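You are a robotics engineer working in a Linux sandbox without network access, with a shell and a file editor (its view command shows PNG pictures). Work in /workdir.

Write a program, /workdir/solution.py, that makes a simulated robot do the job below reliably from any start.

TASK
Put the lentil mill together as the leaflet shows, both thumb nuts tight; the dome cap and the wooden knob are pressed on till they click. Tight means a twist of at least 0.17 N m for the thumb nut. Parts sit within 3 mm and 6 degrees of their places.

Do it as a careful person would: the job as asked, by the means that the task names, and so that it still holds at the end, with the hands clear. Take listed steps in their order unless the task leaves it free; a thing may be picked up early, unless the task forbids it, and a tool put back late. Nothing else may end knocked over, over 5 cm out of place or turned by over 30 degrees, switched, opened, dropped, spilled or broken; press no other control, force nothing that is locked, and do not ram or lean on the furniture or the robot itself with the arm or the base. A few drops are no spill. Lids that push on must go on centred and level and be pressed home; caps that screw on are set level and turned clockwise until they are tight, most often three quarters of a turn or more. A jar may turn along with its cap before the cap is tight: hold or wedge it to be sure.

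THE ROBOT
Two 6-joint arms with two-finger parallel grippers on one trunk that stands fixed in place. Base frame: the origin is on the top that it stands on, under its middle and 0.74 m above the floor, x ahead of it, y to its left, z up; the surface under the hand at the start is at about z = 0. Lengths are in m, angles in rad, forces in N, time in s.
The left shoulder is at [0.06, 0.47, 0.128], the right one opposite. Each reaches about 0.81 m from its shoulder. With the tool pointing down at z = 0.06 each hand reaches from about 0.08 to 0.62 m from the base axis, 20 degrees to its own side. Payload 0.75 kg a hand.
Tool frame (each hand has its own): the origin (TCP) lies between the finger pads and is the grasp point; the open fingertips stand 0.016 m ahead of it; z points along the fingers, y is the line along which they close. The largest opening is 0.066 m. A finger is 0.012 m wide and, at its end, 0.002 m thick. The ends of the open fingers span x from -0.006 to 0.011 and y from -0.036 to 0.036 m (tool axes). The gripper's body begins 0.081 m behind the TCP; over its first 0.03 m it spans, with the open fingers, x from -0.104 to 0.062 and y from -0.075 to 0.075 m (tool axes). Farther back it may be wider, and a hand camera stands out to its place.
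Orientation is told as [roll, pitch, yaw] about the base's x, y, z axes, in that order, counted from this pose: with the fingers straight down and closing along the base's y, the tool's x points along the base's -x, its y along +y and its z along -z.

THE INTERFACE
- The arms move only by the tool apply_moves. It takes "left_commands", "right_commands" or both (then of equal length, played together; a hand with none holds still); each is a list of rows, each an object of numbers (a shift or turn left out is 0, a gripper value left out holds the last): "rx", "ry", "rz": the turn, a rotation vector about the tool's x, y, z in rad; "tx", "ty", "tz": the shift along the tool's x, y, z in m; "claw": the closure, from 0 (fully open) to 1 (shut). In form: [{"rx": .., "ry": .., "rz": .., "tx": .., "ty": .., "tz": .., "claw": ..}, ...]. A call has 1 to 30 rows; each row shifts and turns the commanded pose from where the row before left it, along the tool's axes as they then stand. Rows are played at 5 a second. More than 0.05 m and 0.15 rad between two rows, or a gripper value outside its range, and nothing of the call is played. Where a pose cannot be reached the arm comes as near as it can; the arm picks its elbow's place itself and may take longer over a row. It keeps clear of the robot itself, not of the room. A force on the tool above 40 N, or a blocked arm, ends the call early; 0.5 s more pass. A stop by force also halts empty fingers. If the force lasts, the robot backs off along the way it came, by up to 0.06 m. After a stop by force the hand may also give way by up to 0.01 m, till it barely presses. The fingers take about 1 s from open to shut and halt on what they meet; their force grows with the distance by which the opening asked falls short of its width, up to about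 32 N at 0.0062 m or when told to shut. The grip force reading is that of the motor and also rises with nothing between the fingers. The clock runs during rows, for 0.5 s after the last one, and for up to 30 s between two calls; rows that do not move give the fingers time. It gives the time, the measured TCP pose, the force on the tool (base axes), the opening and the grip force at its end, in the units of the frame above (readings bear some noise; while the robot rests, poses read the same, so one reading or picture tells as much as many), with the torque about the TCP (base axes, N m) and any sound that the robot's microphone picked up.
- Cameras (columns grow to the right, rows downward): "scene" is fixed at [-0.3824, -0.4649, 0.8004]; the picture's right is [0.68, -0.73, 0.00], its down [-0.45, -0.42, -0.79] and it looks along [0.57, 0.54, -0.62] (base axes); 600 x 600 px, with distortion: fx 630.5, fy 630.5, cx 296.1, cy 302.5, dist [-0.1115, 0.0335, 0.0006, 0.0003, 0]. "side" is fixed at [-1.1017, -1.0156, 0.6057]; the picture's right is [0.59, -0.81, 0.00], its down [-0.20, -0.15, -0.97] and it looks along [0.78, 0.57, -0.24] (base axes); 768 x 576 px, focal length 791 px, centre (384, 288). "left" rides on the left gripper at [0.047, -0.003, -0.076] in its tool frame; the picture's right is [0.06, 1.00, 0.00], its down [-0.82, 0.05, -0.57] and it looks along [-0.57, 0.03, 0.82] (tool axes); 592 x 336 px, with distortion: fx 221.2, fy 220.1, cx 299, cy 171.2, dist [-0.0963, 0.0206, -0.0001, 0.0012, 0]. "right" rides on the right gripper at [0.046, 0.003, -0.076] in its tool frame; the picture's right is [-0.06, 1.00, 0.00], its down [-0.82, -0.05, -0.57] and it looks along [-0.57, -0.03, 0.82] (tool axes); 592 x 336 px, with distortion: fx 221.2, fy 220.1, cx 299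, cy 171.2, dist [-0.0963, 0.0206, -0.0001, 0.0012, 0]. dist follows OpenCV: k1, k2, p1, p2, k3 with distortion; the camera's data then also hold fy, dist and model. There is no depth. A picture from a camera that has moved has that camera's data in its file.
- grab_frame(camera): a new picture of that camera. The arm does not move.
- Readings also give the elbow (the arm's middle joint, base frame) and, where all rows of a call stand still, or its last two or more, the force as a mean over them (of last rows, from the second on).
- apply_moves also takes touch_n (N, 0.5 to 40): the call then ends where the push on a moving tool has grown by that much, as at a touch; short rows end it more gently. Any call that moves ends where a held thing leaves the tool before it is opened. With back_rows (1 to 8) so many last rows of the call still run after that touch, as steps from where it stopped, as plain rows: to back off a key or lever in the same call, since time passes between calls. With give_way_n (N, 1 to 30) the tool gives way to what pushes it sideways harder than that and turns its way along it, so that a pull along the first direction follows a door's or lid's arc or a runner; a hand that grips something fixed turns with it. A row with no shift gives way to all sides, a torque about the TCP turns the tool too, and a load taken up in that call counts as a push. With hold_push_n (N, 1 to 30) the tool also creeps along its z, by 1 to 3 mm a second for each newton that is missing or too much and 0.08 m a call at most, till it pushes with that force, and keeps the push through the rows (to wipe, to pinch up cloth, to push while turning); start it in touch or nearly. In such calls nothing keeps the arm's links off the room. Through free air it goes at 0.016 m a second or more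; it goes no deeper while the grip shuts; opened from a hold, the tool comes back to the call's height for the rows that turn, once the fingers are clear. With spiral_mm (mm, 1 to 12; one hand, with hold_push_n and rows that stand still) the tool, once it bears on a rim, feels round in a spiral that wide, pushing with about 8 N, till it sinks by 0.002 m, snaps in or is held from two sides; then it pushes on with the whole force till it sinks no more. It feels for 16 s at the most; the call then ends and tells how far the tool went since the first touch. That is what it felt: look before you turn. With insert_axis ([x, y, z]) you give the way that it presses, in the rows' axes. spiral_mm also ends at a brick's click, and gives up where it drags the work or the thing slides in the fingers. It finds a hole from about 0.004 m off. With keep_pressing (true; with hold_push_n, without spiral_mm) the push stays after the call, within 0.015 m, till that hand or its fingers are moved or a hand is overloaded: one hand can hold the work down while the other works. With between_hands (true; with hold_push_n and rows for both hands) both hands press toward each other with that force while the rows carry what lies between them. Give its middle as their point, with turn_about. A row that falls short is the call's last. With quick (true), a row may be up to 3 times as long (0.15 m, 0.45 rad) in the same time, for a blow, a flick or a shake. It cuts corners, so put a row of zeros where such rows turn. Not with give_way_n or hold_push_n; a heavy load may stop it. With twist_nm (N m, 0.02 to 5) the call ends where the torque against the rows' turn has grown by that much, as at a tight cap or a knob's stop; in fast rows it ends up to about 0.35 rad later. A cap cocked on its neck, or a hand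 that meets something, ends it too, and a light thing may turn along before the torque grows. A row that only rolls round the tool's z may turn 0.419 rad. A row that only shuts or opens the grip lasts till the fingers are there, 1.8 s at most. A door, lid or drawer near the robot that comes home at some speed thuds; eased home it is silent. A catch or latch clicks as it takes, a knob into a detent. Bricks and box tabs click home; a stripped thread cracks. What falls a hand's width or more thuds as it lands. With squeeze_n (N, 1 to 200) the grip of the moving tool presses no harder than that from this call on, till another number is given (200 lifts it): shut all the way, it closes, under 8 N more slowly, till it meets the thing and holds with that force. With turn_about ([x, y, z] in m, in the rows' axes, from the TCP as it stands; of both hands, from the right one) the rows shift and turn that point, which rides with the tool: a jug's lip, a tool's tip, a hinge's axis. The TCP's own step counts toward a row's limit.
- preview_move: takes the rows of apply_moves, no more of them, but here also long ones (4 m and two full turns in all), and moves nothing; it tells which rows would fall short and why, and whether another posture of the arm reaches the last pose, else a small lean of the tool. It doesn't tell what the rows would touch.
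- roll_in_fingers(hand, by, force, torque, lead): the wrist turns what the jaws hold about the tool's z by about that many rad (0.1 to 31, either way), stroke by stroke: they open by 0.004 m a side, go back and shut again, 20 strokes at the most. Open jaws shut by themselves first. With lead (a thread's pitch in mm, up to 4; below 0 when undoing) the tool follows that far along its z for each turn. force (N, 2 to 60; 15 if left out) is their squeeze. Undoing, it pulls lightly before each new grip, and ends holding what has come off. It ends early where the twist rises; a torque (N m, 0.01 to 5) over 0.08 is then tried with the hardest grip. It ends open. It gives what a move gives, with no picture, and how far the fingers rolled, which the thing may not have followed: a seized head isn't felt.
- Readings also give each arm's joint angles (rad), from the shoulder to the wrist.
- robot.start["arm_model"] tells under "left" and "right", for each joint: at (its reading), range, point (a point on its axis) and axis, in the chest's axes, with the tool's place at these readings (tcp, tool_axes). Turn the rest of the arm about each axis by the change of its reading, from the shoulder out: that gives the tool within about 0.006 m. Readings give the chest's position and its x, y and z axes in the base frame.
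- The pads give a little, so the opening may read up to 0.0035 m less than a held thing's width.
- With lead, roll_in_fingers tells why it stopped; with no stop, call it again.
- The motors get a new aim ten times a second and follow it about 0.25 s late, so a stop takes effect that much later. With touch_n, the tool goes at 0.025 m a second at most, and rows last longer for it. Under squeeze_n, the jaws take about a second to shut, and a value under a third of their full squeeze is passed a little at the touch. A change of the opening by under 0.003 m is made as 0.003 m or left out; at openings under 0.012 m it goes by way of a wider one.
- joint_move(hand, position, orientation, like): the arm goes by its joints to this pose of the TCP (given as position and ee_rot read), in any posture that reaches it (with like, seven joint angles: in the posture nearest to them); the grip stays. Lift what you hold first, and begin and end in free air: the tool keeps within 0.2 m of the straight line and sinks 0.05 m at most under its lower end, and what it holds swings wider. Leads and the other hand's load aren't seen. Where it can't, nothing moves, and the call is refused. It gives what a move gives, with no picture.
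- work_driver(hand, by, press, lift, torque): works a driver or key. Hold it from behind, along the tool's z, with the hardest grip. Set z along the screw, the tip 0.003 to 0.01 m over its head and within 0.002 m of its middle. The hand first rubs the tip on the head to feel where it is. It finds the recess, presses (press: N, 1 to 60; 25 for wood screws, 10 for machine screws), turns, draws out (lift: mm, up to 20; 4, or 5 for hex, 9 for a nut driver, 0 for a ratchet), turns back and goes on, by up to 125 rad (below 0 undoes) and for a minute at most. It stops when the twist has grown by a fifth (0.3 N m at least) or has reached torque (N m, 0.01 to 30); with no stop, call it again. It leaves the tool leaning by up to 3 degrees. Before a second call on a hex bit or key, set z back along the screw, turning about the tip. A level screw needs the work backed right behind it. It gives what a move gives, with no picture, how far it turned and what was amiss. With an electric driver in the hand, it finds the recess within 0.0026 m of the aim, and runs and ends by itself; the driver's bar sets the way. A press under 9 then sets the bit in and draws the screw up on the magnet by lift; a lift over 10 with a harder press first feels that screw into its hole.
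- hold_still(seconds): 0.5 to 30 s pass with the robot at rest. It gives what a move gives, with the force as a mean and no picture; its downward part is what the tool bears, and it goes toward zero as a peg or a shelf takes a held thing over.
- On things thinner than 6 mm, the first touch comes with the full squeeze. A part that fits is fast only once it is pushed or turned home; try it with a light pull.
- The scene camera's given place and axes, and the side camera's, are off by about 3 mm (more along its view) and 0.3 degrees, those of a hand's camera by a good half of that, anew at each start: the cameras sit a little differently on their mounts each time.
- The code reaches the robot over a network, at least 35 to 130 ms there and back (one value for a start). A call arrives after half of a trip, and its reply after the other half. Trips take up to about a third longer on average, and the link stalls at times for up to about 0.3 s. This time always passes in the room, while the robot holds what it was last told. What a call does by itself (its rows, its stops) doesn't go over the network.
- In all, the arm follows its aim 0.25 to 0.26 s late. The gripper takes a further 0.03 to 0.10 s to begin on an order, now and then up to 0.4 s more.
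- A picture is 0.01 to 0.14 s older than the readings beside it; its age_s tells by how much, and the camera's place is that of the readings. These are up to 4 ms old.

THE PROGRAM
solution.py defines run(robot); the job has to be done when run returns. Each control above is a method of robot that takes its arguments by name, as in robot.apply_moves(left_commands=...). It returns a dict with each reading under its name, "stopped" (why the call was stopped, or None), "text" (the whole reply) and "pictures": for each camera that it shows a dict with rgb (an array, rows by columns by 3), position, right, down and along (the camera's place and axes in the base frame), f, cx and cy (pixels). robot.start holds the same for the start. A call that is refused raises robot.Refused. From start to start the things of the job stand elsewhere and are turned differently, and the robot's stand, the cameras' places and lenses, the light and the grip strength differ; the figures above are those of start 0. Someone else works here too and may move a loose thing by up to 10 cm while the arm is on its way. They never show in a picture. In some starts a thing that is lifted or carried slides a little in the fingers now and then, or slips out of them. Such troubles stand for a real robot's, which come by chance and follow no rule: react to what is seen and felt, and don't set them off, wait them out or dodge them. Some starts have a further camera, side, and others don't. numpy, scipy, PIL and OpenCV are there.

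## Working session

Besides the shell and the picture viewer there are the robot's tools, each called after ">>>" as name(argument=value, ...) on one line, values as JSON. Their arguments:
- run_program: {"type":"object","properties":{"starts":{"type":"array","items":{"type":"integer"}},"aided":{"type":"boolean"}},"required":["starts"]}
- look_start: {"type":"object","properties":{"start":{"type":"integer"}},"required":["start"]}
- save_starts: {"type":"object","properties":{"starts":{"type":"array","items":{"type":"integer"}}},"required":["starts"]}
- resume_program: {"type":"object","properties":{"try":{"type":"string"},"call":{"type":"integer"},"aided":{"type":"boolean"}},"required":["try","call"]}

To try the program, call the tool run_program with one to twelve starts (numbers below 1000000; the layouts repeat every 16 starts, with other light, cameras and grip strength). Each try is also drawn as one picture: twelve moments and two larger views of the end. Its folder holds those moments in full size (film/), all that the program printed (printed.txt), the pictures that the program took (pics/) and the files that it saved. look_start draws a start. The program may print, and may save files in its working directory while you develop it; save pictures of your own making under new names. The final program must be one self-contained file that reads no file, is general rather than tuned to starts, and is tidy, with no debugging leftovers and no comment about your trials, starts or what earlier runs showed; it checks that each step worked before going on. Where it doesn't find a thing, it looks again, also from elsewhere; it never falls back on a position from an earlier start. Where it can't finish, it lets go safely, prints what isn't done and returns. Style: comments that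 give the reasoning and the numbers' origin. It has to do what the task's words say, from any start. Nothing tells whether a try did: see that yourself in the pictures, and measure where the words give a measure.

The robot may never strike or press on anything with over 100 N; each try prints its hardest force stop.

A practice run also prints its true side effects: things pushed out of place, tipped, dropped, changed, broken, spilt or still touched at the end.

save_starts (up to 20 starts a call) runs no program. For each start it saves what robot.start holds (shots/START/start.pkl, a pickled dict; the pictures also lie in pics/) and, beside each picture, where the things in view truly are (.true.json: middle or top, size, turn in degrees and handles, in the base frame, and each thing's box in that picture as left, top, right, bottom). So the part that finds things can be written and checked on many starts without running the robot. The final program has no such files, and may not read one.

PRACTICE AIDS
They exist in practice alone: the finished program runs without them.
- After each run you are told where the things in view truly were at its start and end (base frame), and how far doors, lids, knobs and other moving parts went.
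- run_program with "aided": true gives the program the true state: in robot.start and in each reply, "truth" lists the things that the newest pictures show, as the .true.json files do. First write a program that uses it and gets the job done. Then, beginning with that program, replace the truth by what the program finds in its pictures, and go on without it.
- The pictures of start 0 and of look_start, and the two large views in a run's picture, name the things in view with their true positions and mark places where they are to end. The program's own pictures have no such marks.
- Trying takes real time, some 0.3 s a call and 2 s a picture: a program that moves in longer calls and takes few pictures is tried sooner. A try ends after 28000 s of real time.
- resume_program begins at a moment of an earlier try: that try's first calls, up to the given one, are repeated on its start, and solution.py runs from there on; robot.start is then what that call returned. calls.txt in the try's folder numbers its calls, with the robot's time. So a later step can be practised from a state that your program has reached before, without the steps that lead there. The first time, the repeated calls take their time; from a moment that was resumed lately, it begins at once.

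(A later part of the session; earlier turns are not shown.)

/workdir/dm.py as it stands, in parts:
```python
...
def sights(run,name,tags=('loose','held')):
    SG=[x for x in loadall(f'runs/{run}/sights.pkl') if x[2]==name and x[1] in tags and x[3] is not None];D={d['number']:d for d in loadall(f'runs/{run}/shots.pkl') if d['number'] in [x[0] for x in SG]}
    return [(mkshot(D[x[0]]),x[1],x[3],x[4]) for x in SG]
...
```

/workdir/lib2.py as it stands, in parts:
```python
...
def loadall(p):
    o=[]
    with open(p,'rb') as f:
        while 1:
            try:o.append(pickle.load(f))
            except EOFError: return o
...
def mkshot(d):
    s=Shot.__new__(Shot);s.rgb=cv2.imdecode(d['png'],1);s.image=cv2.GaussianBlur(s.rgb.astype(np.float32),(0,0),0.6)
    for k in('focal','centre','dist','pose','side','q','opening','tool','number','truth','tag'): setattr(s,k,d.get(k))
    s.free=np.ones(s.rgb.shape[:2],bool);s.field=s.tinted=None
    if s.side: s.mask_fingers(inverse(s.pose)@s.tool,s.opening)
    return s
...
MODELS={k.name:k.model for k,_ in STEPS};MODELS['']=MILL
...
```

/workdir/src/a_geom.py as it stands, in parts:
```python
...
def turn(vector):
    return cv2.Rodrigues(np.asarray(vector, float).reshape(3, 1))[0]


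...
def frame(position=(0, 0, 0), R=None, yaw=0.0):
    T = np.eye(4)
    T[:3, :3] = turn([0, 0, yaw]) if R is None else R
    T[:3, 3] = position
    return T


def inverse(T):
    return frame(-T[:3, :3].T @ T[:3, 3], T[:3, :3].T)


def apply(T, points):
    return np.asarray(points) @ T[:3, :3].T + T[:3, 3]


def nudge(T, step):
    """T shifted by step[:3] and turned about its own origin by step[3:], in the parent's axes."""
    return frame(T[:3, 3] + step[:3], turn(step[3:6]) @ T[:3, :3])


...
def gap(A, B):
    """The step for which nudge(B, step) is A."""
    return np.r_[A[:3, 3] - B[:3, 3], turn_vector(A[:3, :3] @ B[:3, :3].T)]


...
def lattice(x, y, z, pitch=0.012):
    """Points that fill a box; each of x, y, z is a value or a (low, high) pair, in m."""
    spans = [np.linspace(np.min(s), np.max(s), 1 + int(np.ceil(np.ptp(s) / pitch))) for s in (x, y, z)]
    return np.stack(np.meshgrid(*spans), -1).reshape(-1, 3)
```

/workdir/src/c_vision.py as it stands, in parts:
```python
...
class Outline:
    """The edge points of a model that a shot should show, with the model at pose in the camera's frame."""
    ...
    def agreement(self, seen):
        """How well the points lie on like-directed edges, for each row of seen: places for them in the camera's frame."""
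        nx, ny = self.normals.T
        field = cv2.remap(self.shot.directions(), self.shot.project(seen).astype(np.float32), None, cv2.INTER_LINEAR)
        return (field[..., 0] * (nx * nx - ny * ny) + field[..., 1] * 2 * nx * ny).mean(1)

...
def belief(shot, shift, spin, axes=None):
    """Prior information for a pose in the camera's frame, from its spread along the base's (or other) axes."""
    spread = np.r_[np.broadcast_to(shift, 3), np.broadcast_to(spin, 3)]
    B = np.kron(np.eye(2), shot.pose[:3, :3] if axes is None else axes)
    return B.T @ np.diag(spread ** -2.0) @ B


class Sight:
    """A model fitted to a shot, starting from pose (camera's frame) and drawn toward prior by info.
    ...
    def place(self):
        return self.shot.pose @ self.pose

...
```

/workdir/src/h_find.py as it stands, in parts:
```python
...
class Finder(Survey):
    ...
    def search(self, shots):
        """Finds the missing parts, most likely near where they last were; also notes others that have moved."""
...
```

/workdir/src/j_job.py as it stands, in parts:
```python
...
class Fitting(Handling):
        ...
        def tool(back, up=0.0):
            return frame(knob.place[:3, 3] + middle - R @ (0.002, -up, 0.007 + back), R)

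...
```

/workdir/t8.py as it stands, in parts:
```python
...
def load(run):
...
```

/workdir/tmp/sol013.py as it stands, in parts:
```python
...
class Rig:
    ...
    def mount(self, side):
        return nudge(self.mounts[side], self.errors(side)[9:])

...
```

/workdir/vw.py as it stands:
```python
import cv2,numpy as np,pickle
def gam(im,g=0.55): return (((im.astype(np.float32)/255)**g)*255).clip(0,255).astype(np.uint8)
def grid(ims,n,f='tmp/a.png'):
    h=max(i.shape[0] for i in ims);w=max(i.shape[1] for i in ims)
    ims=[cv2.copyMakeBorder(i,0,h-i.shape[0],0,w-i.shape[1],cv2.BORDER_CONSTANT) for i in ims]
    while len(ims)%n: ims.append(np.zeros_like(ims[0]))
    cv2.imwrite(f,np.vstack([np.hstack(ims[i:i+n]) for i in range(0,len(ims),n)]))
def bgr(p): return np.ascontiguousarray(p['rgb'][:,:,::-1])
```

```bash
cd /workdir && grep -A1 SLID runs/031*/dev.txt | grep -v '^--' | sed 's/runs.031_start//; s/.dev.txt//' | grep -v turned | paste - - | cut -c1-200; grep -A16 "ROUND dome cap held" runs/031_start103/dev.txt | head -12 | cut -c1-150; echo; grep -h -B3 -A1 "pressed 8" runs/03[01]*/dev.txt | grep -v '^--' | grep -v felt | cut -c1-90 | paste - - - - | awk '{$1=$1};1' | cut -c1-250
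```

```text
100:   SLID 0.622	100-   #69 held 0.78 87 [349.7  -0.9  97.1] -31 [ 0.1  0.1 -2.3  0.7  3.   0.1] T[345, 0, 104] 39 0
102:   SLID 0.36	102-   #30 held 0.56 234 [277.8 217.6   3.1] 132 [-0.8 -0.1 -1.9 -0.2 -6.2 -0.5] T[256, 239, 19] 41 0
103:   SLID 0.44	103-   #90 held 0.64 51 [342.8  66.6 160.2] 0 [   0.7    0.    -2.2   -0.  -101.4    0.9] T[341, 68, 167] -172 1
103:   SLID 0.205	103-   #93 held 0.54 49 [222.7 156.4  25.8] 0 [ -1.3   0.2   3.4  -0.3 542.9   1. ] T[219, 160, 38] -176 43
104:   SLID 0.549	104-   #75 held 0.71 37 [344.6 173.9 118.7] 90 [ -2.7   0.1   3.3   0.2 -91.1   0.5] T[345, 169, 127] -35 0
104:   SLID 0.253	104-   #83 held 0.46 51 [ 202.3 -121.1    3.1] 0 [  -6.3   -0.1   -0.6   -0.1 -529.8   -0.2] T[203, -117, 7] -128 0
104:   SLID 0.394	104-   #84 held 0.82 53 [337.8 177.7 163.6] 75 [  5.7  -0.1  -3.3   0.1 474.4  -0.5] T[342, 169, 170] -54 30
93:   SLID 0.149	93-   #72 held 0.72 102 [151.9 -99.8  -0.4] 0 [ -3.2   0.5   1.1   0.7 -33.7  -1.8] T[155, -102, 5] -14 0
93:   SLID 0.388	93-   #87 held 0.6 229 [342.4  69.9 132.6] -90 [ 0.5 -0.  -2.8  0.7 93.8 -0.2] T[345, 37, 142] -90 5
93:   SLID 0.287	93-   #90 held 0.79 40 [262.7 -93.6   4. ] 0 [  -0.8    0.5   -4.8    0.3 -266.5    0.5] T[265, -93, 7] -36 0
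94:   SLID 0.22	94:   SLID 0.229
94-   #69 held 0.61 168 [216.5  74.4  36.8] 180 [ 0.7 -0.   2.8 -0.1 49.8  2.4] T[214, 83, 36] 1 88	94:   SLID 0.599
94-   #95 held 0.78 34 [349.6 117.9 120.7] -60 [ -1.3   0.2   1.8   0.3 -47.9   0.5] T[346, 120, 127] -8 0	94:   SLID 0.346
94-   #102 held 0.53 232 [345.9 119.4 166.3] -90 [ 0.2 -0.1  2.7  0.3 51.1 -1.3] T[343, 89, 178] -90 3	95:   SLID 0.607
95-   #69 held 0.8 34 [352.5  68.5 119.2] -46 [  -2.6    0.     3.     0.3 -100.2    0.9] T[346, 70, 127] 101 0	95:   SLID 0.39
95-   #83 held 0.78 49 [220.   37.   -0.5] 30 [-1.   0.3 -1.2  0.1 37.5 -0.2] T[217, 37, 7] 74 0	96:   SLID 0.401
96-   #87 held 0.84 51 [221.2  38.1  -1.1] 60 [-0.9  0.5 -0.2  0.2 14.7 -0.1] T[223, 40, 7] -85 0	97:   SLID 0.574
97-   #80 held 0.71 39 [344.9  69.6 120.8] -61 [ -0.6   0.1   1.2   0.4 -10.4   0.2] T[346, 69, 127] -115 0	97:   SLID 0.201
97-   #96 held 0.85 50 [220.5  37.7  -0.9] 0 [-2.2 -0.2 -0.6 -0.2 13.6  0.1] T[223, 36, 7] -61 0	98:   SLID 0.44
98-   #43 held 0.71 324 [340.8  67.6  57. ] 91 [  5.5  -0.4  -4.8   2.4 135.7  -9.6] T[349, 67, 99] -89 6	98:   SLID 0.344
98-   #54 held 0.58 82 [341.5  66.7  67. ] -89 [-0.6  0.2  1.6  0.5 67.2 -4.7] T[346, 68, 77] -88 5	98:   SLID 0.292
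98:   SLID 0.395	98-   #87 held 0.59 49 [342.8  65.3 119.1] -60 [  -2.7    0.2    3.1    0.5 -123.     2.3] T[346, 69, 127] 25 1
98:   SLID 0.37	98-   #96 held 0.56 218 [341.3  67.5 132. ] -90 [ 0.3 -0.1 -2.1  1.2 78.2 -5. ] T[346, 37, 143] -90 4
99:   SLID 0.559	99-   #40 held 0.69 291 [346.5  70.6  56.5] 1 [  2.5  -0.1  -0.9  -1.2  48.6 -11. ] T[345, 68, 98] -88 3
99:   SLID 0.094	99-   #76 held 0.72 105 [218.8  42.7  -0.5] 90 [  1.6  -0.1   0.9  -0.3 -24.9  -0.2] T[217, 43, 5] 88 0
99:   SLID 0.254	99-   #84 held 0.52 221 [347.9  71.  133.8] -88 [  1.7  -0.9  -9.5   0.8 193.1 -30.1] T[347, 37, 140] -88 10
99:   SLID 0.255	99-   #85 held 0.53 219 [347.6  70.3 134.1] -89 [  0.1   0.6   2.2   2.3 -77.7  18.4] T[346, 37, 143] -89 6
99:   SLID 0.224	99-   #87 held 0.4 62 [397.4 -61.1 -14. ] 0 [ -11.2    0.7   13.5    1.5 -501.6    6.7] T[391, -76, 7] -163 0
ROUND dome cap held 2 1050.3
   tight route -3.153
   SLID 0.44
   #90 held 0.64 51 [342.8  66.6 160.2] 0 [   0.7    0.    -2.2   -0.  -101.4    0.9] T[341, 68, 167] -172 1
   #90 aim 0.66 132 [ 0.2  0.  -0.  -0.1  0.4  0.3] 
   #91 held 0.59 49 [346.5  69.1 152.4] 0 [-0.  -0.1  0.1 -0.2  0.3  2. ] T[345, 70, 159] -172 6
   #91 aim 0.64 148 [ 0.1 -0.   0.   0.1  0.3 -0.2] 
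   settle 0 [ 0.4 -1.   2.9]
   settle 1 [ 1.3 -1.2  0.9]
   settle 2 [-0.1 -1.   0.6]
   settle 3 [0.1 1.5 1.6]
   over [-0.2 -1.4  9.4 -4.3 -2.1  0.1]

over [ 0. 0.3 11.3 -4.3 -2.4 -1.4] dipped [ 0.3 -0.8 4. 3.5 4.1 -1.1] [-1.2 0.6 1. ] stops so far: 1, the hardest at pressed 8 [ 1.3 -2.5 0.4 -9.2 -2. 0.7] [ 1. -1.9 1.5] snap CHECK wooden knob loose 619
over [ 0.1 0.7 12. -6.2 -4.4 -0.8] dipped [ 1.1 -0.2 2.6 8.7 5.6 -0.8] [-5.3 7.2 -2.5] pressed 8 [ 1.8 -1.4 -0.1 -2.3 -3. -1.8] [-0.7 0.3 -0.1] snap CHECK wooden knob loose 563
over [ 0.5 0.1 10.3 -3.7 -3.7 2.4] dipped [ 1.5 -0. 7.8 2.7 -0.7 2.5] [-5.2 7.6 3.6] pressed 8 [ 7.8 -6.5 2.4 -13.4 -14.1 -2.6] [ 3. -4.6 2.8] over [ 0.3 -0.3 9.6 -5.9 -4.2 0.7]
dipped [ 0.5 -0.1 7.9 -0.6 -3.1 0.7] [-2.5 3. 5. ] pressed 8 [ 0.2 -2.4 0. -1.2 -2.3 -2.5] [ 2.1 -1.8 1.7] snap CHECK wooden knob loose 605 over [ 0.4 0.3 12.1 -2.9 -4.6 2. ]
dipped [ 1.5 0.1 6.7 2.7 -1.7 2.2] [-3.2 5.3 2.8] pressed 8 [ 2.2 -1.2 0.3 -0.9 -3.9 1.1] [-0.1 -1. 0.8] snap CHECK wooden knob loose 654 over [-0.1 0. 10.3 0.1 -6.2 3.7]
dipped [ 0.5 -0.7 5.2 6.1 -0.5 3.4] [-1.6 2.2 3.3] pressed 8 [ 0.8 -2.7 -1.3 -2.6 -3. -1.9] [-0.3 -0.4 1. ] snap CHECK wooden knob loose 595 over [ 0.1 -0.3 10.8 -5.9 -4.5 4.3]
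dipped [ 0.4 -1.2 4.1 3.1 3.6 3.7] [-0.7 0.5 1.9] pressed 8 [ 1.2 -1.8 -0.4 -5.2 -2. 4.3] [-0.1 -1.1 0.8] snap CHECK wooden knob loose 669 over [-0.3 1.1 9.8 -3.2 -1.7 5.7]
dipped [ 1.2 0.2 8.2 -1.3 0.3 -1.4] [-3.4 4.4 4.3] pressed 8 [ 1.5 -2.1 -0.3 -4.8 -1.8 -2.7] [-1.6 1.1 -0.8] snap CHECK wooden knob loose 640 over [ 1.1 0.4 11.7 -6.9 -6. -2.5]
dipped [ 1.2 -0.8 5.1 -1.8 -0.9 -4.4] [ 2.6 -3.2 3.5] pressed 8 [ 0.7 -1. 0.7 -4.4 -2.3 -3.1] [-0.5 -0.6 0.5] snap CHECK wooden knob loose 647 over [-0.2 0.3 10. -2.3 3.9 2.5]
dipped [0.6 0.8 8.2 2. 4.2 7.3] [-5.6 6.8 4.4] pressed 8 [ 1.1 -2.3 0.7 -18.3 -5.6 12. ] [-1. 2. 0.9] over [-0.7 0.9 11.3 -3.6 2.4 3.1] dipped [ 0.2 -0.7 1.7 6.1 11.2 2.9] [-3. 2.6 0.3]
pressed 8 [ 0.8 -1.6 -0.4 -3.1 5.1 2.6] [-0.7 0.9 0.3] snap CHECK wooden knob loose 570 over [ 0.6 -0.9 10.6 -7.1 -4.9 -1.4] dipped [ 0.5 -1.1 0.6 8.7 7.8 -0.3] [-6.4 9. -1.6]
pressed 8 [ 1.5 -2.1 -0.8 -3. -0.1 -1.4] [-0.2 -1.8 2.2] snap CHECK wooden knob loose 579 over [0.4 0.3 9.9 3.3 5.5 0.2] dipped [ 1.1 -0. 0.7 11.1 9.4 2.8] [-0.7 0.1 3.8]
pressed 8 [ 1.2 -1.3 -0.7 1.9 5. 2.2] [ 0.1 -1.2 0.4] snap CHECK wooden knob loose 649 over [-0.2 -1.4 9.4 -4.3 -2.1 0.1] dipped [ 0.7 -2.8 8. -8.8 -2.8 -2.1] [-1.1 -0.2 6.1]
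pressed 8 [ 5.4 -8. 2. -24.2 -15.5 3.2] [ 0.9 -1.4 1.3] over [ 0.4 0.4 9.6 -4.4 -5.1 -4.4] dipped [ 1.4 -1. 7.2 -5.2 -5.6 -2.3] [-2.1 0.2 3.9] pressed 8 [ 1.1 -1.1 0.3 -5.4 -3.4 -2.8] [-1.4 2.5 -1.2] snap
CHECK wooden knob loose 614 over [-0.8 1.9 10.5 0.1 -3.3 0.3] dipped [-0.2 -0.6 3.4 4.3 8.9 2.3] [-2.8 1.5 -0.8] pressed 8 [ 0.1 -1.4 0.1 -2.6 2.9 -1. ] [-0.5 1.5 1.2] snap
CHECK wooden knob loose 535 over [ 0.9 -0.1 10. -8.3 -4.7 2.4] dipped [ 0.9 -0.2 5.9 -1.5 1.6 2.5] [-3. 3.3 3.1] pressed 8 [ 1.7 -1.1 3.2 -6.8 -1.4 1.1] [ 5.2 -6.7 6.2] snap
CHECK wooden knob loose 595 over [ 0.3 -0.2 9. 6.3 4.2 0.3] dipped [ 0.1 0.6 1.1 16.5 13.8 -0.5] [-3.1 3.4 2.5] pressed 8 [ 1.2 -0.3 0.3 10.9 9.7 -0.5] [-0.1 -1.3 1.3] snap
CHECK wooden knob loose 664 over [ 0.3 -0.3 10.7 1.8 0.1 -2. ] dipped [ 0.4 -0.5 0.2 15.4 11.5 -2.9] [-2.3 1.9 2.3] pressed 8 [ 1.8 -2. -1.1 7.9 5. -0.4] [-1.5 2. -0.4] snap
CHECK wooden knob loose 571 over [ 0.3 -0.4 11.4 -7.9 -10.2 1. ] dipped [ 0.6 -0.8 3.7 5.1 2.1 0.9] [0.3 0.8 2. ] pressed 8 [ 1.7 -1.9 -0.5 -2.1 -4.8 1.7] [ 1.4 -1.9 2.1] snap
CHECK wooden knob loose 572 over [-0.3 -0. 10.6 -1.3 -5.3 -0.9] dipped [-0.7 -0.7 0.5 12.3 9. -3.1] [-6.2 7.7 -2.9] pressed 8 [-0.1 -1.9 -0.5 2. 2.7 -2.1] [-2.3 3.3 -1.8] snap
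CHECK wooden knob loose 617 over [ 0.4 0.1 9.7 2.8 4.2 -6.5] dipped [-0.2 0.3 0.4 17.2 13.1 -1.2] [-1. -0.2 3.7] pressed 8 [ 0.5 -1.7 -0.7 6.2 6. -0.8] [ 1. -0.7 1.4] snap
CHECK wooden knob loose 619 over [ 0. -0.1 12. -4.7 -4. 2.3] dipped [-0. -0.1 4.7 7.2 4.6 2.8] [-0.9 2.6 0.6] pressed 8 [ 1.5 0.1 -0. 5. -1. 1.3] [ 3.1 -5.7 4. ] snap
CHECK wooden knob loose 621
```

```bash
cd /workdir && export PYTHONPATH=/workdir:$PYTHONPATH OPENBLAS_NUM_THREADS=1 && cat lib2.py && cat > sl2.py <<'E'
from lib2 import *
import re
def slid(shot,model,grip,mount,others,tilts,sp):
    pads=frame((0.002,0,0.009));found=[]
    shifts=lattice((-0.007,0.007),0,(-0.007,0.012),0.001)@mount[:3,:3]
    for t in tilts:
        p=inverse(mount)@pads@frame(R=turn((0,t,0)))@inverse(pads)@grip
        o=Outline(shot,model,p,others)
        if len(o.points)<12: continue
        sc=o.agreement(apply(p,o.points)+shifts[:,None])-0.1*abs(t)
        found.append((sc.max(),frame(shifts[sc.argmax()])@p))
    info=belief(shot,(0.003,0.0005,0.003),(0.005,sp,0.03),mount[:3,:3])
    return max((Sight(shot,model,p,info,others=others) for _,p in sorted(found,key=lambda f:-f[0])[:5]),key=lambda s:s.score,default=None)
def tilt(s): return np.degrees(np.arccos(s.place[2,2].clip(-1,1)))
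for r in sorted(glob.glob('runs/'+sys.argv[1])):
    SG={x[0]:x for x in loadall(r+'/sights.pkl') if x[1]=='held'};txt=open(r+'/dev.txt').read()
    rig=pickle.load(open(r+'/rig.pkl','rb'))
    for d in loadall(r+'/shots.pkl'):
        if d['number'] in SG:
            b=SG[d['number']];s=mkshot(d);m=MODELS[b[2]];mount=inverse(s.tool)@s.pose
            mm=re.search(r'(opening[^\n]*\n)?(?:   SLID[^\n]*\n)?(?:   turned[^\n]*\n)?   #%d held [^\]]*\][^\[]*\[([^\]]*)\]'%d['number'],txt);g=np.array(mm.group(2).split(),float)/1e3;first=bool(mm.group(1))
            grip=nudge(mount@b[3],-g)
            spread=((0.0012,0.0006,0.001),(0.005,0.005,0.1)) if first else ((0.001,0.0005,0.0005),(0.005,0.008,0.03))
            plain=Sight(s,m,inverse(mount)@grip,belief(s,*spread,mount[:3,:3]));c=slid(s,m,grip,mount,(),(0,),0.008);e=slid(s,m,grip,mount,(),np.arange(-0.48,0.5,0.03),0.1)
            if not c or not e: continue
            T=[t for t in s.truth or [] if t['name']==b[2]];T=min(T,key=lambda t:np.linalg.norm(np.array(t['centre'])-s.tool[:3,3]))['tilt'] if T else -1
            print(r[5:8]+'_'+r.split('start')[1],d['number'],b[2].split()[-1] if 'burr' not in b[2] else b[2].split()[0],int(first),'%.2f %.2f %.2f %.2f'%(b[4],plain.score,c.score,e.score),'%.1f %.1f %.1f'%(tilt(plain),tilt(c),tilt(e)),T,'%.1f'%(np.linalg.norm(gap(c.pose,plain.pose)[:3])*1e3),'%.0f'%(s.tool[2,3]*1e3),flush=True)
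E
(python3 sl2.py '031*' > tmp/sl31.txt &  python3 sl2.py '030*' > tmp/sl30.txt; wait); cat tmp/sl3[01].txt | wc -l; echo "run shot kind first logged plain shift tilted | tilts plain shift tilted truth | shift mm, z"; cat tmp/sl3[01].txt | awk '$7>$6+0.07 || $8>$6+0.11' | sort -k3,3 -k4,4
```

```text
import pickle,sys,numpy as np,glob,cv2;cv2.setNumThreads(1)
exec(''.join(open(f).read() for f in sorted(glob.glob('/workdir/src/[a-y]_*.py'))))
np.set_printoptions(suppress=True,precision=3,linewidth=200)
def loadall(p):
    o=[]
    with open(p,'rb') as f:
        while 1:
            try:o.append(pickle.load(f))
            except EOFError: return o
st=pickle.load(open('/workdir/shots/0/start.pkl','rb'));ch={s:Chain(st,s) for s in SIDES}
def log(*a): pass
from vw import grid,gam
def mkshot(d):
    s=Shot.__new__(Shot);s.rgb=cv2.imdecode(d['png'],1);s.image=cv2.GaussianBlur(s.rgb.astype(np.float32),(0,0),0.6)
    for k in('focal','centre','dist','pose','side','q','opening','tool','number','truth','tag'): setattr(s,k,d.get(k))
    s.free=np.ones(s.rgb.shape[:2],bool);s.field=s.tinted=None
    if s.side: s.mask_fingers(inverse(s.pose)@s.tool,s.opening)
    return s
def shots_of(run): return {d['number']:mkshot(d) for d in loadall(f'/workdir/runs/{run}/shots.pkl')}
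def draw(s,items,k=1,g=0.7):
    im=cv2.resize(gam(np.ascontiguousarray(s.rgb[:,:,::-1]),g),None,fx=k,fy=k,interpolation=cv2.INTER_CUBIC)
    for n,(model,pose) in enumerate(items):
        for u,v in Outline(s,model,pose).pixels: im[int((v+.5)*k),int((u+.5)*k)]=[(0,255,0),(255,0,255),(0,255,255),(255,255,0)][n%4]
    cv2.putText(im,str(s.number),(5,20),0,0.6,(0,255,255),2)
    return im
MODELS={k.name:k.model for k,_ in STEPS};MODELS['']=MILL
def shots_in(run,lo=0,hi=10**9,tags=None):
    o={}
    with open(f'/workdir/runs/{run}/shots.pkl','rb') as f:
        while 1:
            try: d=pickle.load(f)
            except EOFError: return o
            if d['number']>hi: return o
            if d['number']>=lo and (tags is None or d['tag'] in tags): o[d['number']]=mkshot(d)
1234
run shot kind first logged plain shift tilted | tilts plain shift tilted truth | shift mm, z
030_84 87 cap 0 0.77 0.52 0.61 0.82 4.0 4.1 21.6 23 1.6 159
030_88 86 cap 0 0.59 0.60 0.71 0.72 0.7 0.7 5.3 6 1.6 179
030_92 107 cap 0 0.66 0.48 0.64 0.66 0.7 0.7 2.8 1 1.8 189
031_103 90 cap 0 0.64 0.44 0.63 0.64 0.5 0.5 3.8 1 2.7 178
031_103 93 cap 0 0.54 0.21 0.12 0.55 0.4 0.5 30.7 43 11.8 46
031_104 84 cap 0 0.82 0.39 0.43 0.83 0.6 0.7 29.1 30 8.8 178
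031_93 91 cap 0 0.84 0.84 0.92 0.93 0.0 0.1 0.0 15 1.0 180
031_97 94 cap 0 0.58 0.57 0.68 0.64 0.2 0.1 10.6 0 1.2 46
031_98 100 cap 0 0.74 0.74 0.83 0.83 0.7 0.8 0.1 1 1.1 178
030_86 95 cap 1 0.83 0.40 0.80 0.83 0.1 0.1 4.4 0 1.7 15
030_88 85 cap 1 0.48 0.24 0.46 0.50 0.4 0.1 22.5 0 3.3 22
031_101 85 cap 1 0.40 0.39 0.48 0.48 0.2 0.2 3.8 0 4.6 16
031_104 83 cap 1 0.46 0.23 0.41 0.48 0.1 0.0 30.5 0 9.7 22
031_93 90 cap 1 0.79 0.30 0.77 0.79 0.4 0.1 13.9 0 1.8 20
031_95 83 cap 1 0.78 0.39 0.77 0.77 0.1 0.1 2.3 0 2.1 17
031_97 93 cap 1 0.20 0.18 0.24 0.30 0.1 0.1 19.7 0 14.8 18
031_97 96 cap 1 0.85 0.21 0.84 0.84 0.1 0.1 0.2 0 2.1 16
031_99 87 cap 1 0.40 0.23 0.43 0.39 0.1 0.1 28.4 0 10.3 16
031_98 87 collar 0 0.59 0.30 0.31 0.42 0.5 0.5 28.0 1 0.4 139
031_93 72 collar 1 0.72 0.15 0.72 0.72 0.1 0.1 1.9 0 2.6 18
031_99 76 collar 1 0.72 0.18 0.71 0.72 0.1 0.3 1.5 0 3.0 18
030_91 43 cone 0 0.57 0.57 0.66 0.66 0.9 0.9 1.1 1 1.7 189
031_98 54 cone 0 0.58 0.36 0.44 0.51 0.2 0.1 3.6 5 2.2 87
030_82 91 crank 0 0.51 0.30 0.32 0.51 0.6 0.4 5.2 5 6.0 147
030_83 82 crank 0 0.55 0.39 0.47 0.55 0.3 0.8 2.5 3 3.5 184
030_86 89 crank 0 0.50 0.33 0.36 0.50 2.1 1.6 8.2 8 4.1 144
030_91 117 crank 0 0.37 0.37 0.30 0.51 1.4 1.3 8.7 9 4.5 142
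030_91 118 crank 0 0.49 0.29 0.29 0.50 4.1 3.6 4.0 4 3.0 161
031_93 87 crank 0 0.60 0.34 0.38 0.60 0.4 0.3 4.7 5 5.3 147
031_94 102 crank 0 0.53 0.34 0.40 0.53 0.5 0.4 2.5 3 4.9 187
031_98 96 crank 0 0.56 0.29 0.38 0.55 0.1 0.1 4.1 4 4.1 148
031_99 84 crank 0 0.52 0.23 0.31 0.51 0.7 0.6 10.5 10 3.1 142
031_99 85 crank 0 0.53 0.27 0.37 0.52 10.0 10.1 5.7 6 2.7 145
030_84 76 crank 1 0.63 0.32 0.62 0.63 0.2 0.2 0.2 0 1.7 19
030_84 79 crank 1 0.41 0.25 0.40 0.41 0.1 0.1 1.1 0 2.9 17
030_86 83 crank 1 0.44 0.28 0.44 0.43 0.1 0.1 0.1 0 1.4 17
030_86 86 crank 1 0.45 0.45 0.54 0.54 0.1 0.0 0.2 0 1.3 16
030_91 110 crank 1 0.70 0.45 0.70 0.70 0.2 0.0 0.0 0 0.3 31
030_81 51 drawer 0 0.43 0.11 0.23 0.63 2.5 2.0 18.2 17 6.8 60
030_86 30 drawer 0 0.47 0.44 0.65 0.65 1.8 2.3 2.3 3 0.6 60
030_90 35 drawer 0 0.33 0.18 0.27 0.35 2.2 1.7 5.0 4 4.0 38
030_90 36 drawer 0 0.12 0.17 0.16 0.40 1.0 0.4 21.0 22 9.2 55
030_90 39 drawer 0 0.37 0.15 0.19 0.31 2.6 2.3 13.8 13 13.6 64
030_90 40 drawer 0 0.17 0.16 0.18 0.35 3.2 3.1 25.8 26 5.9 44
030_90 45 drawer 0 0.36 0.16 0.19 0.34 2.5 2.4 11.3 14 12.6 64
030_90 46 drawer 0 0.16 0.13 0.16 0.37 3.0 2.3 27.1 27 10.8 43
030_90 51 drawer 0 0.36 0.14 0.19 0.32 2.7 2.2 12.9 13 12.0 65
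030_90 52 drawer 0 0.19 0.19 0.20 0.35 3.2 3.0 26.2 26 7.7 43
030_90 57 drawer 0 0.36 0.15 0.22 0.34 2.7 2.2 14.2 13 10.0 65
030_90 58 drawer 0 0.14 0.17 0.17 0.35 2.1 2.7 27.0 27 12.2 44
030_90 63 drawer 0 0.36 0.15 0.19 0.32 2.7 2.1 10.8 13 9.9 65
030_90 64 drawer 0 0.15 0.18 0.18 0.36 3.6 3.3 26.3 26 7.9 43
030_90 69 drawer 0 0.38 0.15 0.19 0.37 2.8 2.1 14.5 14 12.5 64
030_90 70 drawer 0 0.12 0.11 0.17 0.34 2.6 2.8 27.5 28 13.5 42
030_90 71 drawer 0 0.12 0.12 0.17 0.25 2.9 1.2 22.6 35 13.5 35
030_90 75 drawer 0 0.37 0.15 0.19 0.33 2.6 2.1 14.2 14 13.7 64
030_90 76 drawer 0 0.19 0.20 0.20 0.34 2.3 2.3 27.6 28 0.0 42
030_90 77 drawer 0 0.10 0.14 0.22 0.22 3.1 2.5 2.5 35 2.7 34
030_90 82 drawer 0 0.35 0.16 0.20 0.31 3.2 3.0 13.1 13 13.7 66
030_90 83 drawer 0 0.18 0.17 0.17 0.36 3.5 2.5 26.9 27 13.2 43
030_90 88 drawer 0 0.36 0.15 0.20 0.32 2.8 1.9 10.6 13 10.3 64
030_90 89 drawer 0 0.19 0.18 0.17 0.35 3.4 2.5 26.5 27 13.1 43
030_90 90 drawer 0 0.11 0.12 0.13 0.23 2.6 2.2 0.9 36 13.6 34
031_102 31 drawer 0 0.50 0.50 0.60 0.61 0.7 0.8 0.8 1 2.9 62
030_82 36 drawer 1 0.40 0.36 0.62 0.62 0.4 0.0 0.0 0 3.0 27
030_83 31 drawer 1 0.44 0.46 0.70 0.70 0.6 0.1 0.1 0 0.9 27
030_86 29 drawer 1 0.41 0.38 0.68 0.68 0.8 0.1 0.1 0 1.6 27
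030_88 31 drawer 1 0.36 0.38 0.61 0.62 0.3 0.3 0.3 0 2.7 29
031_102 30 drawer 1 0.56 0.37 0.56 0.56 0.2 0.3 0.4 0 1.6 35
030_84 62 nut 0 0.59 0.58 0.59 0.71 0.3 0.4 2.8 0 0.3 139
030_91 102 nut 0 0.71 0.51 0.71 0.49 0.6 0.5 31.7 0 2.1 120
030_91 75 nut 0 0.57 0.39 0.57 0.57 0.6 0.6 1.0 2 2.5 51
031_100 69 nut 0 0.78 0.62 0.78 0.78 1.5 1.4 1.4 0 1.5 115
031_101 65 nut 0 0.61 0.61 0.61 0.73 0.3 0.3 2.7 0 0.3 137
031_102 76 nut 0 0.65 0.65 0.76 0.54 0.6 0.5 29.4 0 1.2 119
031_94 69 nut 0 0.61 0.23 0.50 0.61 90.3 89.9 87.6 88 2.9 44
031_99 71 nut 0 0.61 0.61 0.69 0.69 1.2 1.1 1.3 0 1.3 118
030_83 53 ring 0 0.56 0.24 0.50 0.56 0.5 0.6 2.4 3 7.6 194
031_94 47 ring 0 0.56 0.22 0.56 0.56 0.7 0.5 0.7 0 4.9 185
031_98 60 ring 0 0.59 0.23 0.29 0.52 0.9 1.0 6.1 6 3.5 96
030_91 48 ring 1 0.32 0.32 0.45 0.45 0.3 0.1 0.1 0 4.1 29
030_82 46 spindle 0 0.67 0.48 0.48 0.64 1.4 0.8 2.8 3 4.2 120
030_86 38 spindle 0 0.68 0.47 0.44 0.66 0.7 0.5 4.3 4 4.4 120
030_89 41 spindle 0 0.63 0.42 0.46 0.61 0.1 0.2 4.9 5 5.0 124
031_97 39 spindle 0 0.58 0.56 0.65 0.66 1.0 0.8 0.3 0 1.3 118
031_98 43 spindle 0 0.71 0.44 0.41 0.68 1.2 1.1 6.0 6 6.5 123
031_99 40 spindle 0 0.69 0.55 0.61 0.68 0.3 0.8 2.5 3 3.0 123
```

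```bash
cd /workdir && export PYTHONPATH=/workdir:$PYTHONPATH OPENBLAS_NUM_THREADS=1 && sed "s/if x\[1\]=='held'}/if x[1]=='held' and x[2]=='dome cap'}/; s/s=mkshot(d);m=/s=mkshot(d).by_tint();m=/" sl2.py > sl3.py && (python3 sl3.py '031*' > tmp/c31.txt &  python3 sl3.py '030*' > tmp/c30.txt; wait); cat tmp/sl3[01].txt | grep ' cap ' > tmp/x1; cat tmp/c3[01].txt > tmp/x2; paste tmp/x1 <(cut -d' ' -f6-13 tmp/x2) | sort -k4,4 | cut -d' ' -f1,2,4,6- | awk '$3==1 || $4<0.6 || $13<0.6'
```

```text
030_83 87 0 0.56 0.22 0.26 0.7 0.7 2.2 1 11.4 49	0.68 0.77 0.78 0.7 0.7 0.8 1 1.4
030_83 90 0 0.71 0.61 0.56 0.8 0.9 1.3 1 9.7 187	0.51 0.51 0.57 0.8 0.8 6.9 1 0.1
030_83 91 0 0.87 0.91 0.92 0.2 0.1 8.8 0 0.8 170	0.47 0.76 0.74 0.1 0.1 13.5 0 3.8
030_84 85 0 0.79 0.80 0.80 0.9 0.9 3.0 1 0.2 189	0.38 0.40 0.40 0.9 0.9 0.5 1 0.8
030_84 87 0 0.52 0.61 0.82 4.0 4.1 21.6 23 1.6 159	0.52 0.72 0.74 4.1 4.1 0.6 23 3.7
030_84 88 0 0.61 0.60 0.68 0.1 0.1 15.6 10 0.0 42	0.52 0.59 0.75 0.1 0.1 15.0 10 2.0
030_84 92 0 0.68 0.43 0.48 0.6 0.7 5.5 1 15.7 187	0.45 0.47 0.52 0.6 0.6 7.5 1 1.3
030_84 93 0 0.75 0.45 0.45 0.1 0.2 9.5 0 10.5 170	0.41 0.68 0.69 0.1 0.2 1.5 0 2.7
030_86 93 0 0.56 0.58 0.61 0.9 0.9 3.0 0 0.9 50	0.58 0.72 0.74 0.9 0.9 3.7 0 2.8
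030_87 117 0 0.75 0.75 0.77 0.7 0.7 2.4 1 0.7 178	0.49 0.61 0.67 0.6 0.7 12.2 1 1.7
030_88 86 0 0.60 0.71 0.72 0.7 0.7 5.3 6 1.6 179	0.58 0.61 0.66 0.7 0.7 8.4 6 1.1
030_90 30 0 0.53 0.55 0.56 0.7 0.7 1.5 1 0.6 37	0.72 0.82 0.82 0.6 0.7 1.9 1 1.5
030_92 107 0 0.48 0.64 0.66 0.7 0.7 2.8 1 1.8 189	0.55 0.62 0.67 0.7 0.6 1.3 1 2.1
030_92 108 0 0.76 0.77 0.77 0.3 0.3 1.1 3 0.3 173	0.57 0.68 0.68 0.5 0.5 1.1 3 2.0
031_101 86 0 0.46 0.45 0.55 0.5 0.6 6.2 0 9.4 187	0.38 0.55 0.55 0.5 0.6 0.9 0 9.1
031_101 87 0 0.61 0.40 0.44 0.2 0.1 0.7 0 12.0 170	0.42 0.39 0.43 0.1 0.1 16.8 0 8.7
031_103 100 0 0.69 0.62 0.45 0.2 0.1 25.0 0 6.7 169	0.50 0.64 0.67 0.2 0.1 0.9 0 7.8
031_103 90 0 0.44 0.63 0.64 0.5 0.5 3.8 1 2.7 178	0.45 0.49 0.51 0.5 0.5 7.3 1 2.2
031_103 91 0 0.59 0.59 0.65 0.3 0.3 8.1 6 0.3 170	0.67 0.74 0.82 0.3 0.3 8.9 6 1.1
031_103 92 0 0.15 0.17 0.18 10.0 10.0 8.8 33 10.2 131	0.28 0.28 0.28 10.0 10.0 6.3 33 10.7
031_103 93 0 0.21 0.12 0.55 0.4 0.5 30.7 43 11.8 46	0.32 0.28 0.71 0.4 0.4 31.1 43 15.4
031_103 99 0 0.67 0.65 0.72 0.5 0.6 4.4 1 0.6 185	0.59 0.63 0.66 0.6 0.5 11.0 1 1.1
031_104 84 0 0.39 0.43 0.83 0.6 0.7 29.1 30 8.8 178	0.30 0.62 0.70 0.6 0.7 30.7 30 13.1
031_104 85 0 0.82 0.82 0.85 0.1 0.1 2.7 2 0.0 172	0.59 0.65 0.75 0.2 0.2 7.9 2 1.5
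031_93 91 0 0.84 0.92 0.93 0.0 0.1 0.0 15 1.0 180	0.43 0.84 0.87 0.0 0.1 12.5 15 3.4
031_93 92 0 0.92 0.95 0.95 0.1 0.0 1.8 15 0.7 171	0.46 0.74 0.73 0.1 0.0 3.1 15 2.5
031_94 110 0 0.81 0.82 0.84 0.5 0.5 11.4 0 0.3 177	0.59 0.77 0.78 0.5 0.5 3.0 0 2.5
031_94 111 0 0.78 0.80 0.79 0.4 0.4 2.7 0 0.5 171	0.51 0.70 0.68 0.5 0.4 4.0 0 2.5
031_95 81 0 0.58 0.25 0.29 0.4 0.4 4.9 0 13.1 49	0.66 0.72 0.74 0.4 0.4 1.1 0 1.2
031_96 89 0 0.80 0.64 0.68 0.1 0.1 2.0 0 6.6 170	0.50 0.64 0.67 0.1 0.1 1.7 0 7.8
031_97 94 0 0.57 0.68 0.64 0.2 0.1 10.6 0 1.2 46	0.40 0.72 0.78 0.1 0.2 9.9 0 5.0
031_99 88 0 0.43 0.29 0.30 28.4 28.4 22.1 0 11.7 43	0.46 0.54 0.56 28.4 28.5 21.7 0 10.4
031_99 89 0 0.44 0.29 0.39 0.7 0.8 9.6 28 8.4 65	0.46 0.50 0.51 0.7 0.8 8.5 28 9.7
031_99 93 0 0.74 0.56 0.65 0.2 0.2 7.3 1 14.5 183	0.54 0.66 0.66 0.1 0.1 6.6 1 3.0
030_82 94 1 0.78 0.80 0.80 0.2 0.1 2.4 0 0.5 19	0.90 0.90 0.91 0.1 0.1 0.7 0 0.1
030_83 86 1 0.74 0.74 0.38 0.1 0.1 28.8 0 0.2 18	0.73 0.77 0.78 0.1 0.1 0.7 0 0.8
030_83 89 1 0.89 0.89 0.90 0.1 0.1 1.2 0 0.2 16	0.88 0.87 0.91 0.1 0.1 4.1 0 0.1
030_84 84 1 0.68 0.57 0.70 0.0 0.0 4.3 0 7.6 18	0.52 0.80 0.82 0.0 0.0 0.7 0 2.8
030_84 91 1 0.69 0.27 0.34 0.1 0.1 23.3 0 13.8 16	0.71 0.70 0.71 0.1 0.1 1.7 0 0.8
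030_85 107 1 0.58 0.41 0.46 0.0 0.1 17.6 0 12.3 19	0.44 0.41 0.47 0.0 0.0 12.4 0 9.5
030_85 110 1 0.87 0.37 0.41 0.1 0.1 9.4 0 7.3 16	0.88 0.40 0.82 0.1 0.1 5.1 0 7.3
030_86 92 1 0.50 0.36 0.40 0.1 0.1 7.5 0 13.7 18	0.62 0.57 0.66 0.0 0.0 0.5 0 0.4
030_86 95 1 0.40 0.80 0.83 0.1 0.1 4.4 0 1.7 15	0.34 0.90 0.93 0.1 0.0 6.7 0 2.3
030_87 116 1 0.74 0.75 0.76 0.3 0.1 2.0 0 0.1 18	0.86 0.86 0.87 0.3 0.1 2.4 0 0.1
030_88 85 1 0.24 0.46 0.50 0.4 0.1 22.5 0 3.3 22	0.21 0.65 0.66 0.2 0.1 7.0 0 4.3
030_89 93 1 0.75 0.56 0.60 0.0 0.1 3.4 0 13.5 16	0.52 0.57 0.75 0.0 0.0 5.6 0 0.6
030_89 96 1 0.73 0.36 0.45 0.1 0.1 19.0 0 12.6 16	0.64 0.69 0.70 0.1 0.1 2.1 0 3.0
030_90 29 1 0.36 0.18 0.32 0.0 0.0 17.1 0 14.0 17	0.58 0.59 0.59 0.0 0.0 5.9 0 1.7
030_92 106 1 0.57 0.19 0.55 0.7 0.4 14.1 0 8.2 19	0.54 0.53 0.76 0.6 0.4 10.3 0 0.9
031_100 87 1 0.66 0.67 0.72 0.1 0.1 7.6 0 0.4 17	0.60 0.78 0.78 0.1 0.0 0.1 0 1.9
031_101 82 1 0.75 0.57 0.53 0.1 0.1 17.9 0 11.9 18	0.73 0.81 0.81 0.1 0.1 12.5 0 0.7
031_101 85 1 0.39 0.48 0.48 0.2 0.2 3.8 0 4.6 16	0.38 0.46 0.49 0.2 0.2 3.4 0 4.8
031_102 96 1 0.66 0.38 0.40 0.7 0.1 5.7 0 5.2 18	0.78 0.76 0.77 0.9 0.2 0.8 0 0.8
031_103 89 1 0.55 0.55 0.57 0.1 0.0 7.3 0 0.2 19	0.59 0.62 0.63 0.1 0.0 3.3 0 0.7
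031_103 98 1 0.58 0.40 0.64 0.0 0.0 6.7 0 6.3 16	0.68 0.68 0.71 0.0 0.1 3.0 0 3.6
031_104 83 1 0.23 0.41 0.48 0.1 0.0 30.5 0 9.7 22	0.33 0.68 0.75 0.4 0.0 22.1 0 6.5
031_93 90 1 0.30 0.77 0.79 0.4 0.1 13.9 0 1.8 20	0.90 0.88 0.91 0.2 0.1 12.9 0 0.2
031_94 106 1 0.64 0.41 0.44 0.1 0.1 20.6 0 11.4 18	0.77 0.75 0.78 0.1 0.1 7.2 0 0.3
031_94 109 1 0.81 0.46 0.59 0.1 0.1 11.9 0 16.6 17	0.50 0.66 0.72 0.1 0.0 11.7 0 2.0
031_95 80 1 0.74 0.57 0.62 0.2 0.1 21.8 0 11.3 18	0.41 0.61 0.69 0.2 0.1 1.9 0 3.9
031_95 83 1 0.39 0.77 0.77 0.1 0.1 2.3 0 2.1 17	0.41 0.86 0.89 0.1 0.1 3.4 0 1.8
031_96 84 1 0.80 0.81 0.78 0.1 0.2 3.3 0 0.3 17	0.55 0.73 0.74 0.1 0.1 2.6 0 3.4
031_96 87 1 0.84 0.84 0.84 0.1 0.1 0.8 0 0.1 16	0.82 0.83 0.84 0.1 0.1 5.5 0 0.3
031_97 93 1 0.18 0.24 0.30 0.1 0.1 19.7 0 14.8 18	0.30 0.72 0.76 0.1 0.1 7.4 0 4.1
031_97 96 1 0.21 0.84 0.84 0.1 0.1 0.2 0 2.1 16	0.33 0.91 0.92 0.1 0.1 7.3 0 2.3
031_98 99 1 0.58 0.58 0.62 0.1 0.1 6.8 0 0.1 18	0.72 0.75 0.77 0.3 0.1 6.5 0 0.8
031_99 87 1 0.23 0.43 0.39 0.1 0.1 28.4 0 10.3 16	0.73 0.72 0.69 0.1 0.1 10.0 0 0.3
031_99 92 1 0.78 0.83 0.80 0.1 0.1 3.7 0 0.7 16	0.72 0.76 0.81 0.4 0.0 12.8 0 2.2
```

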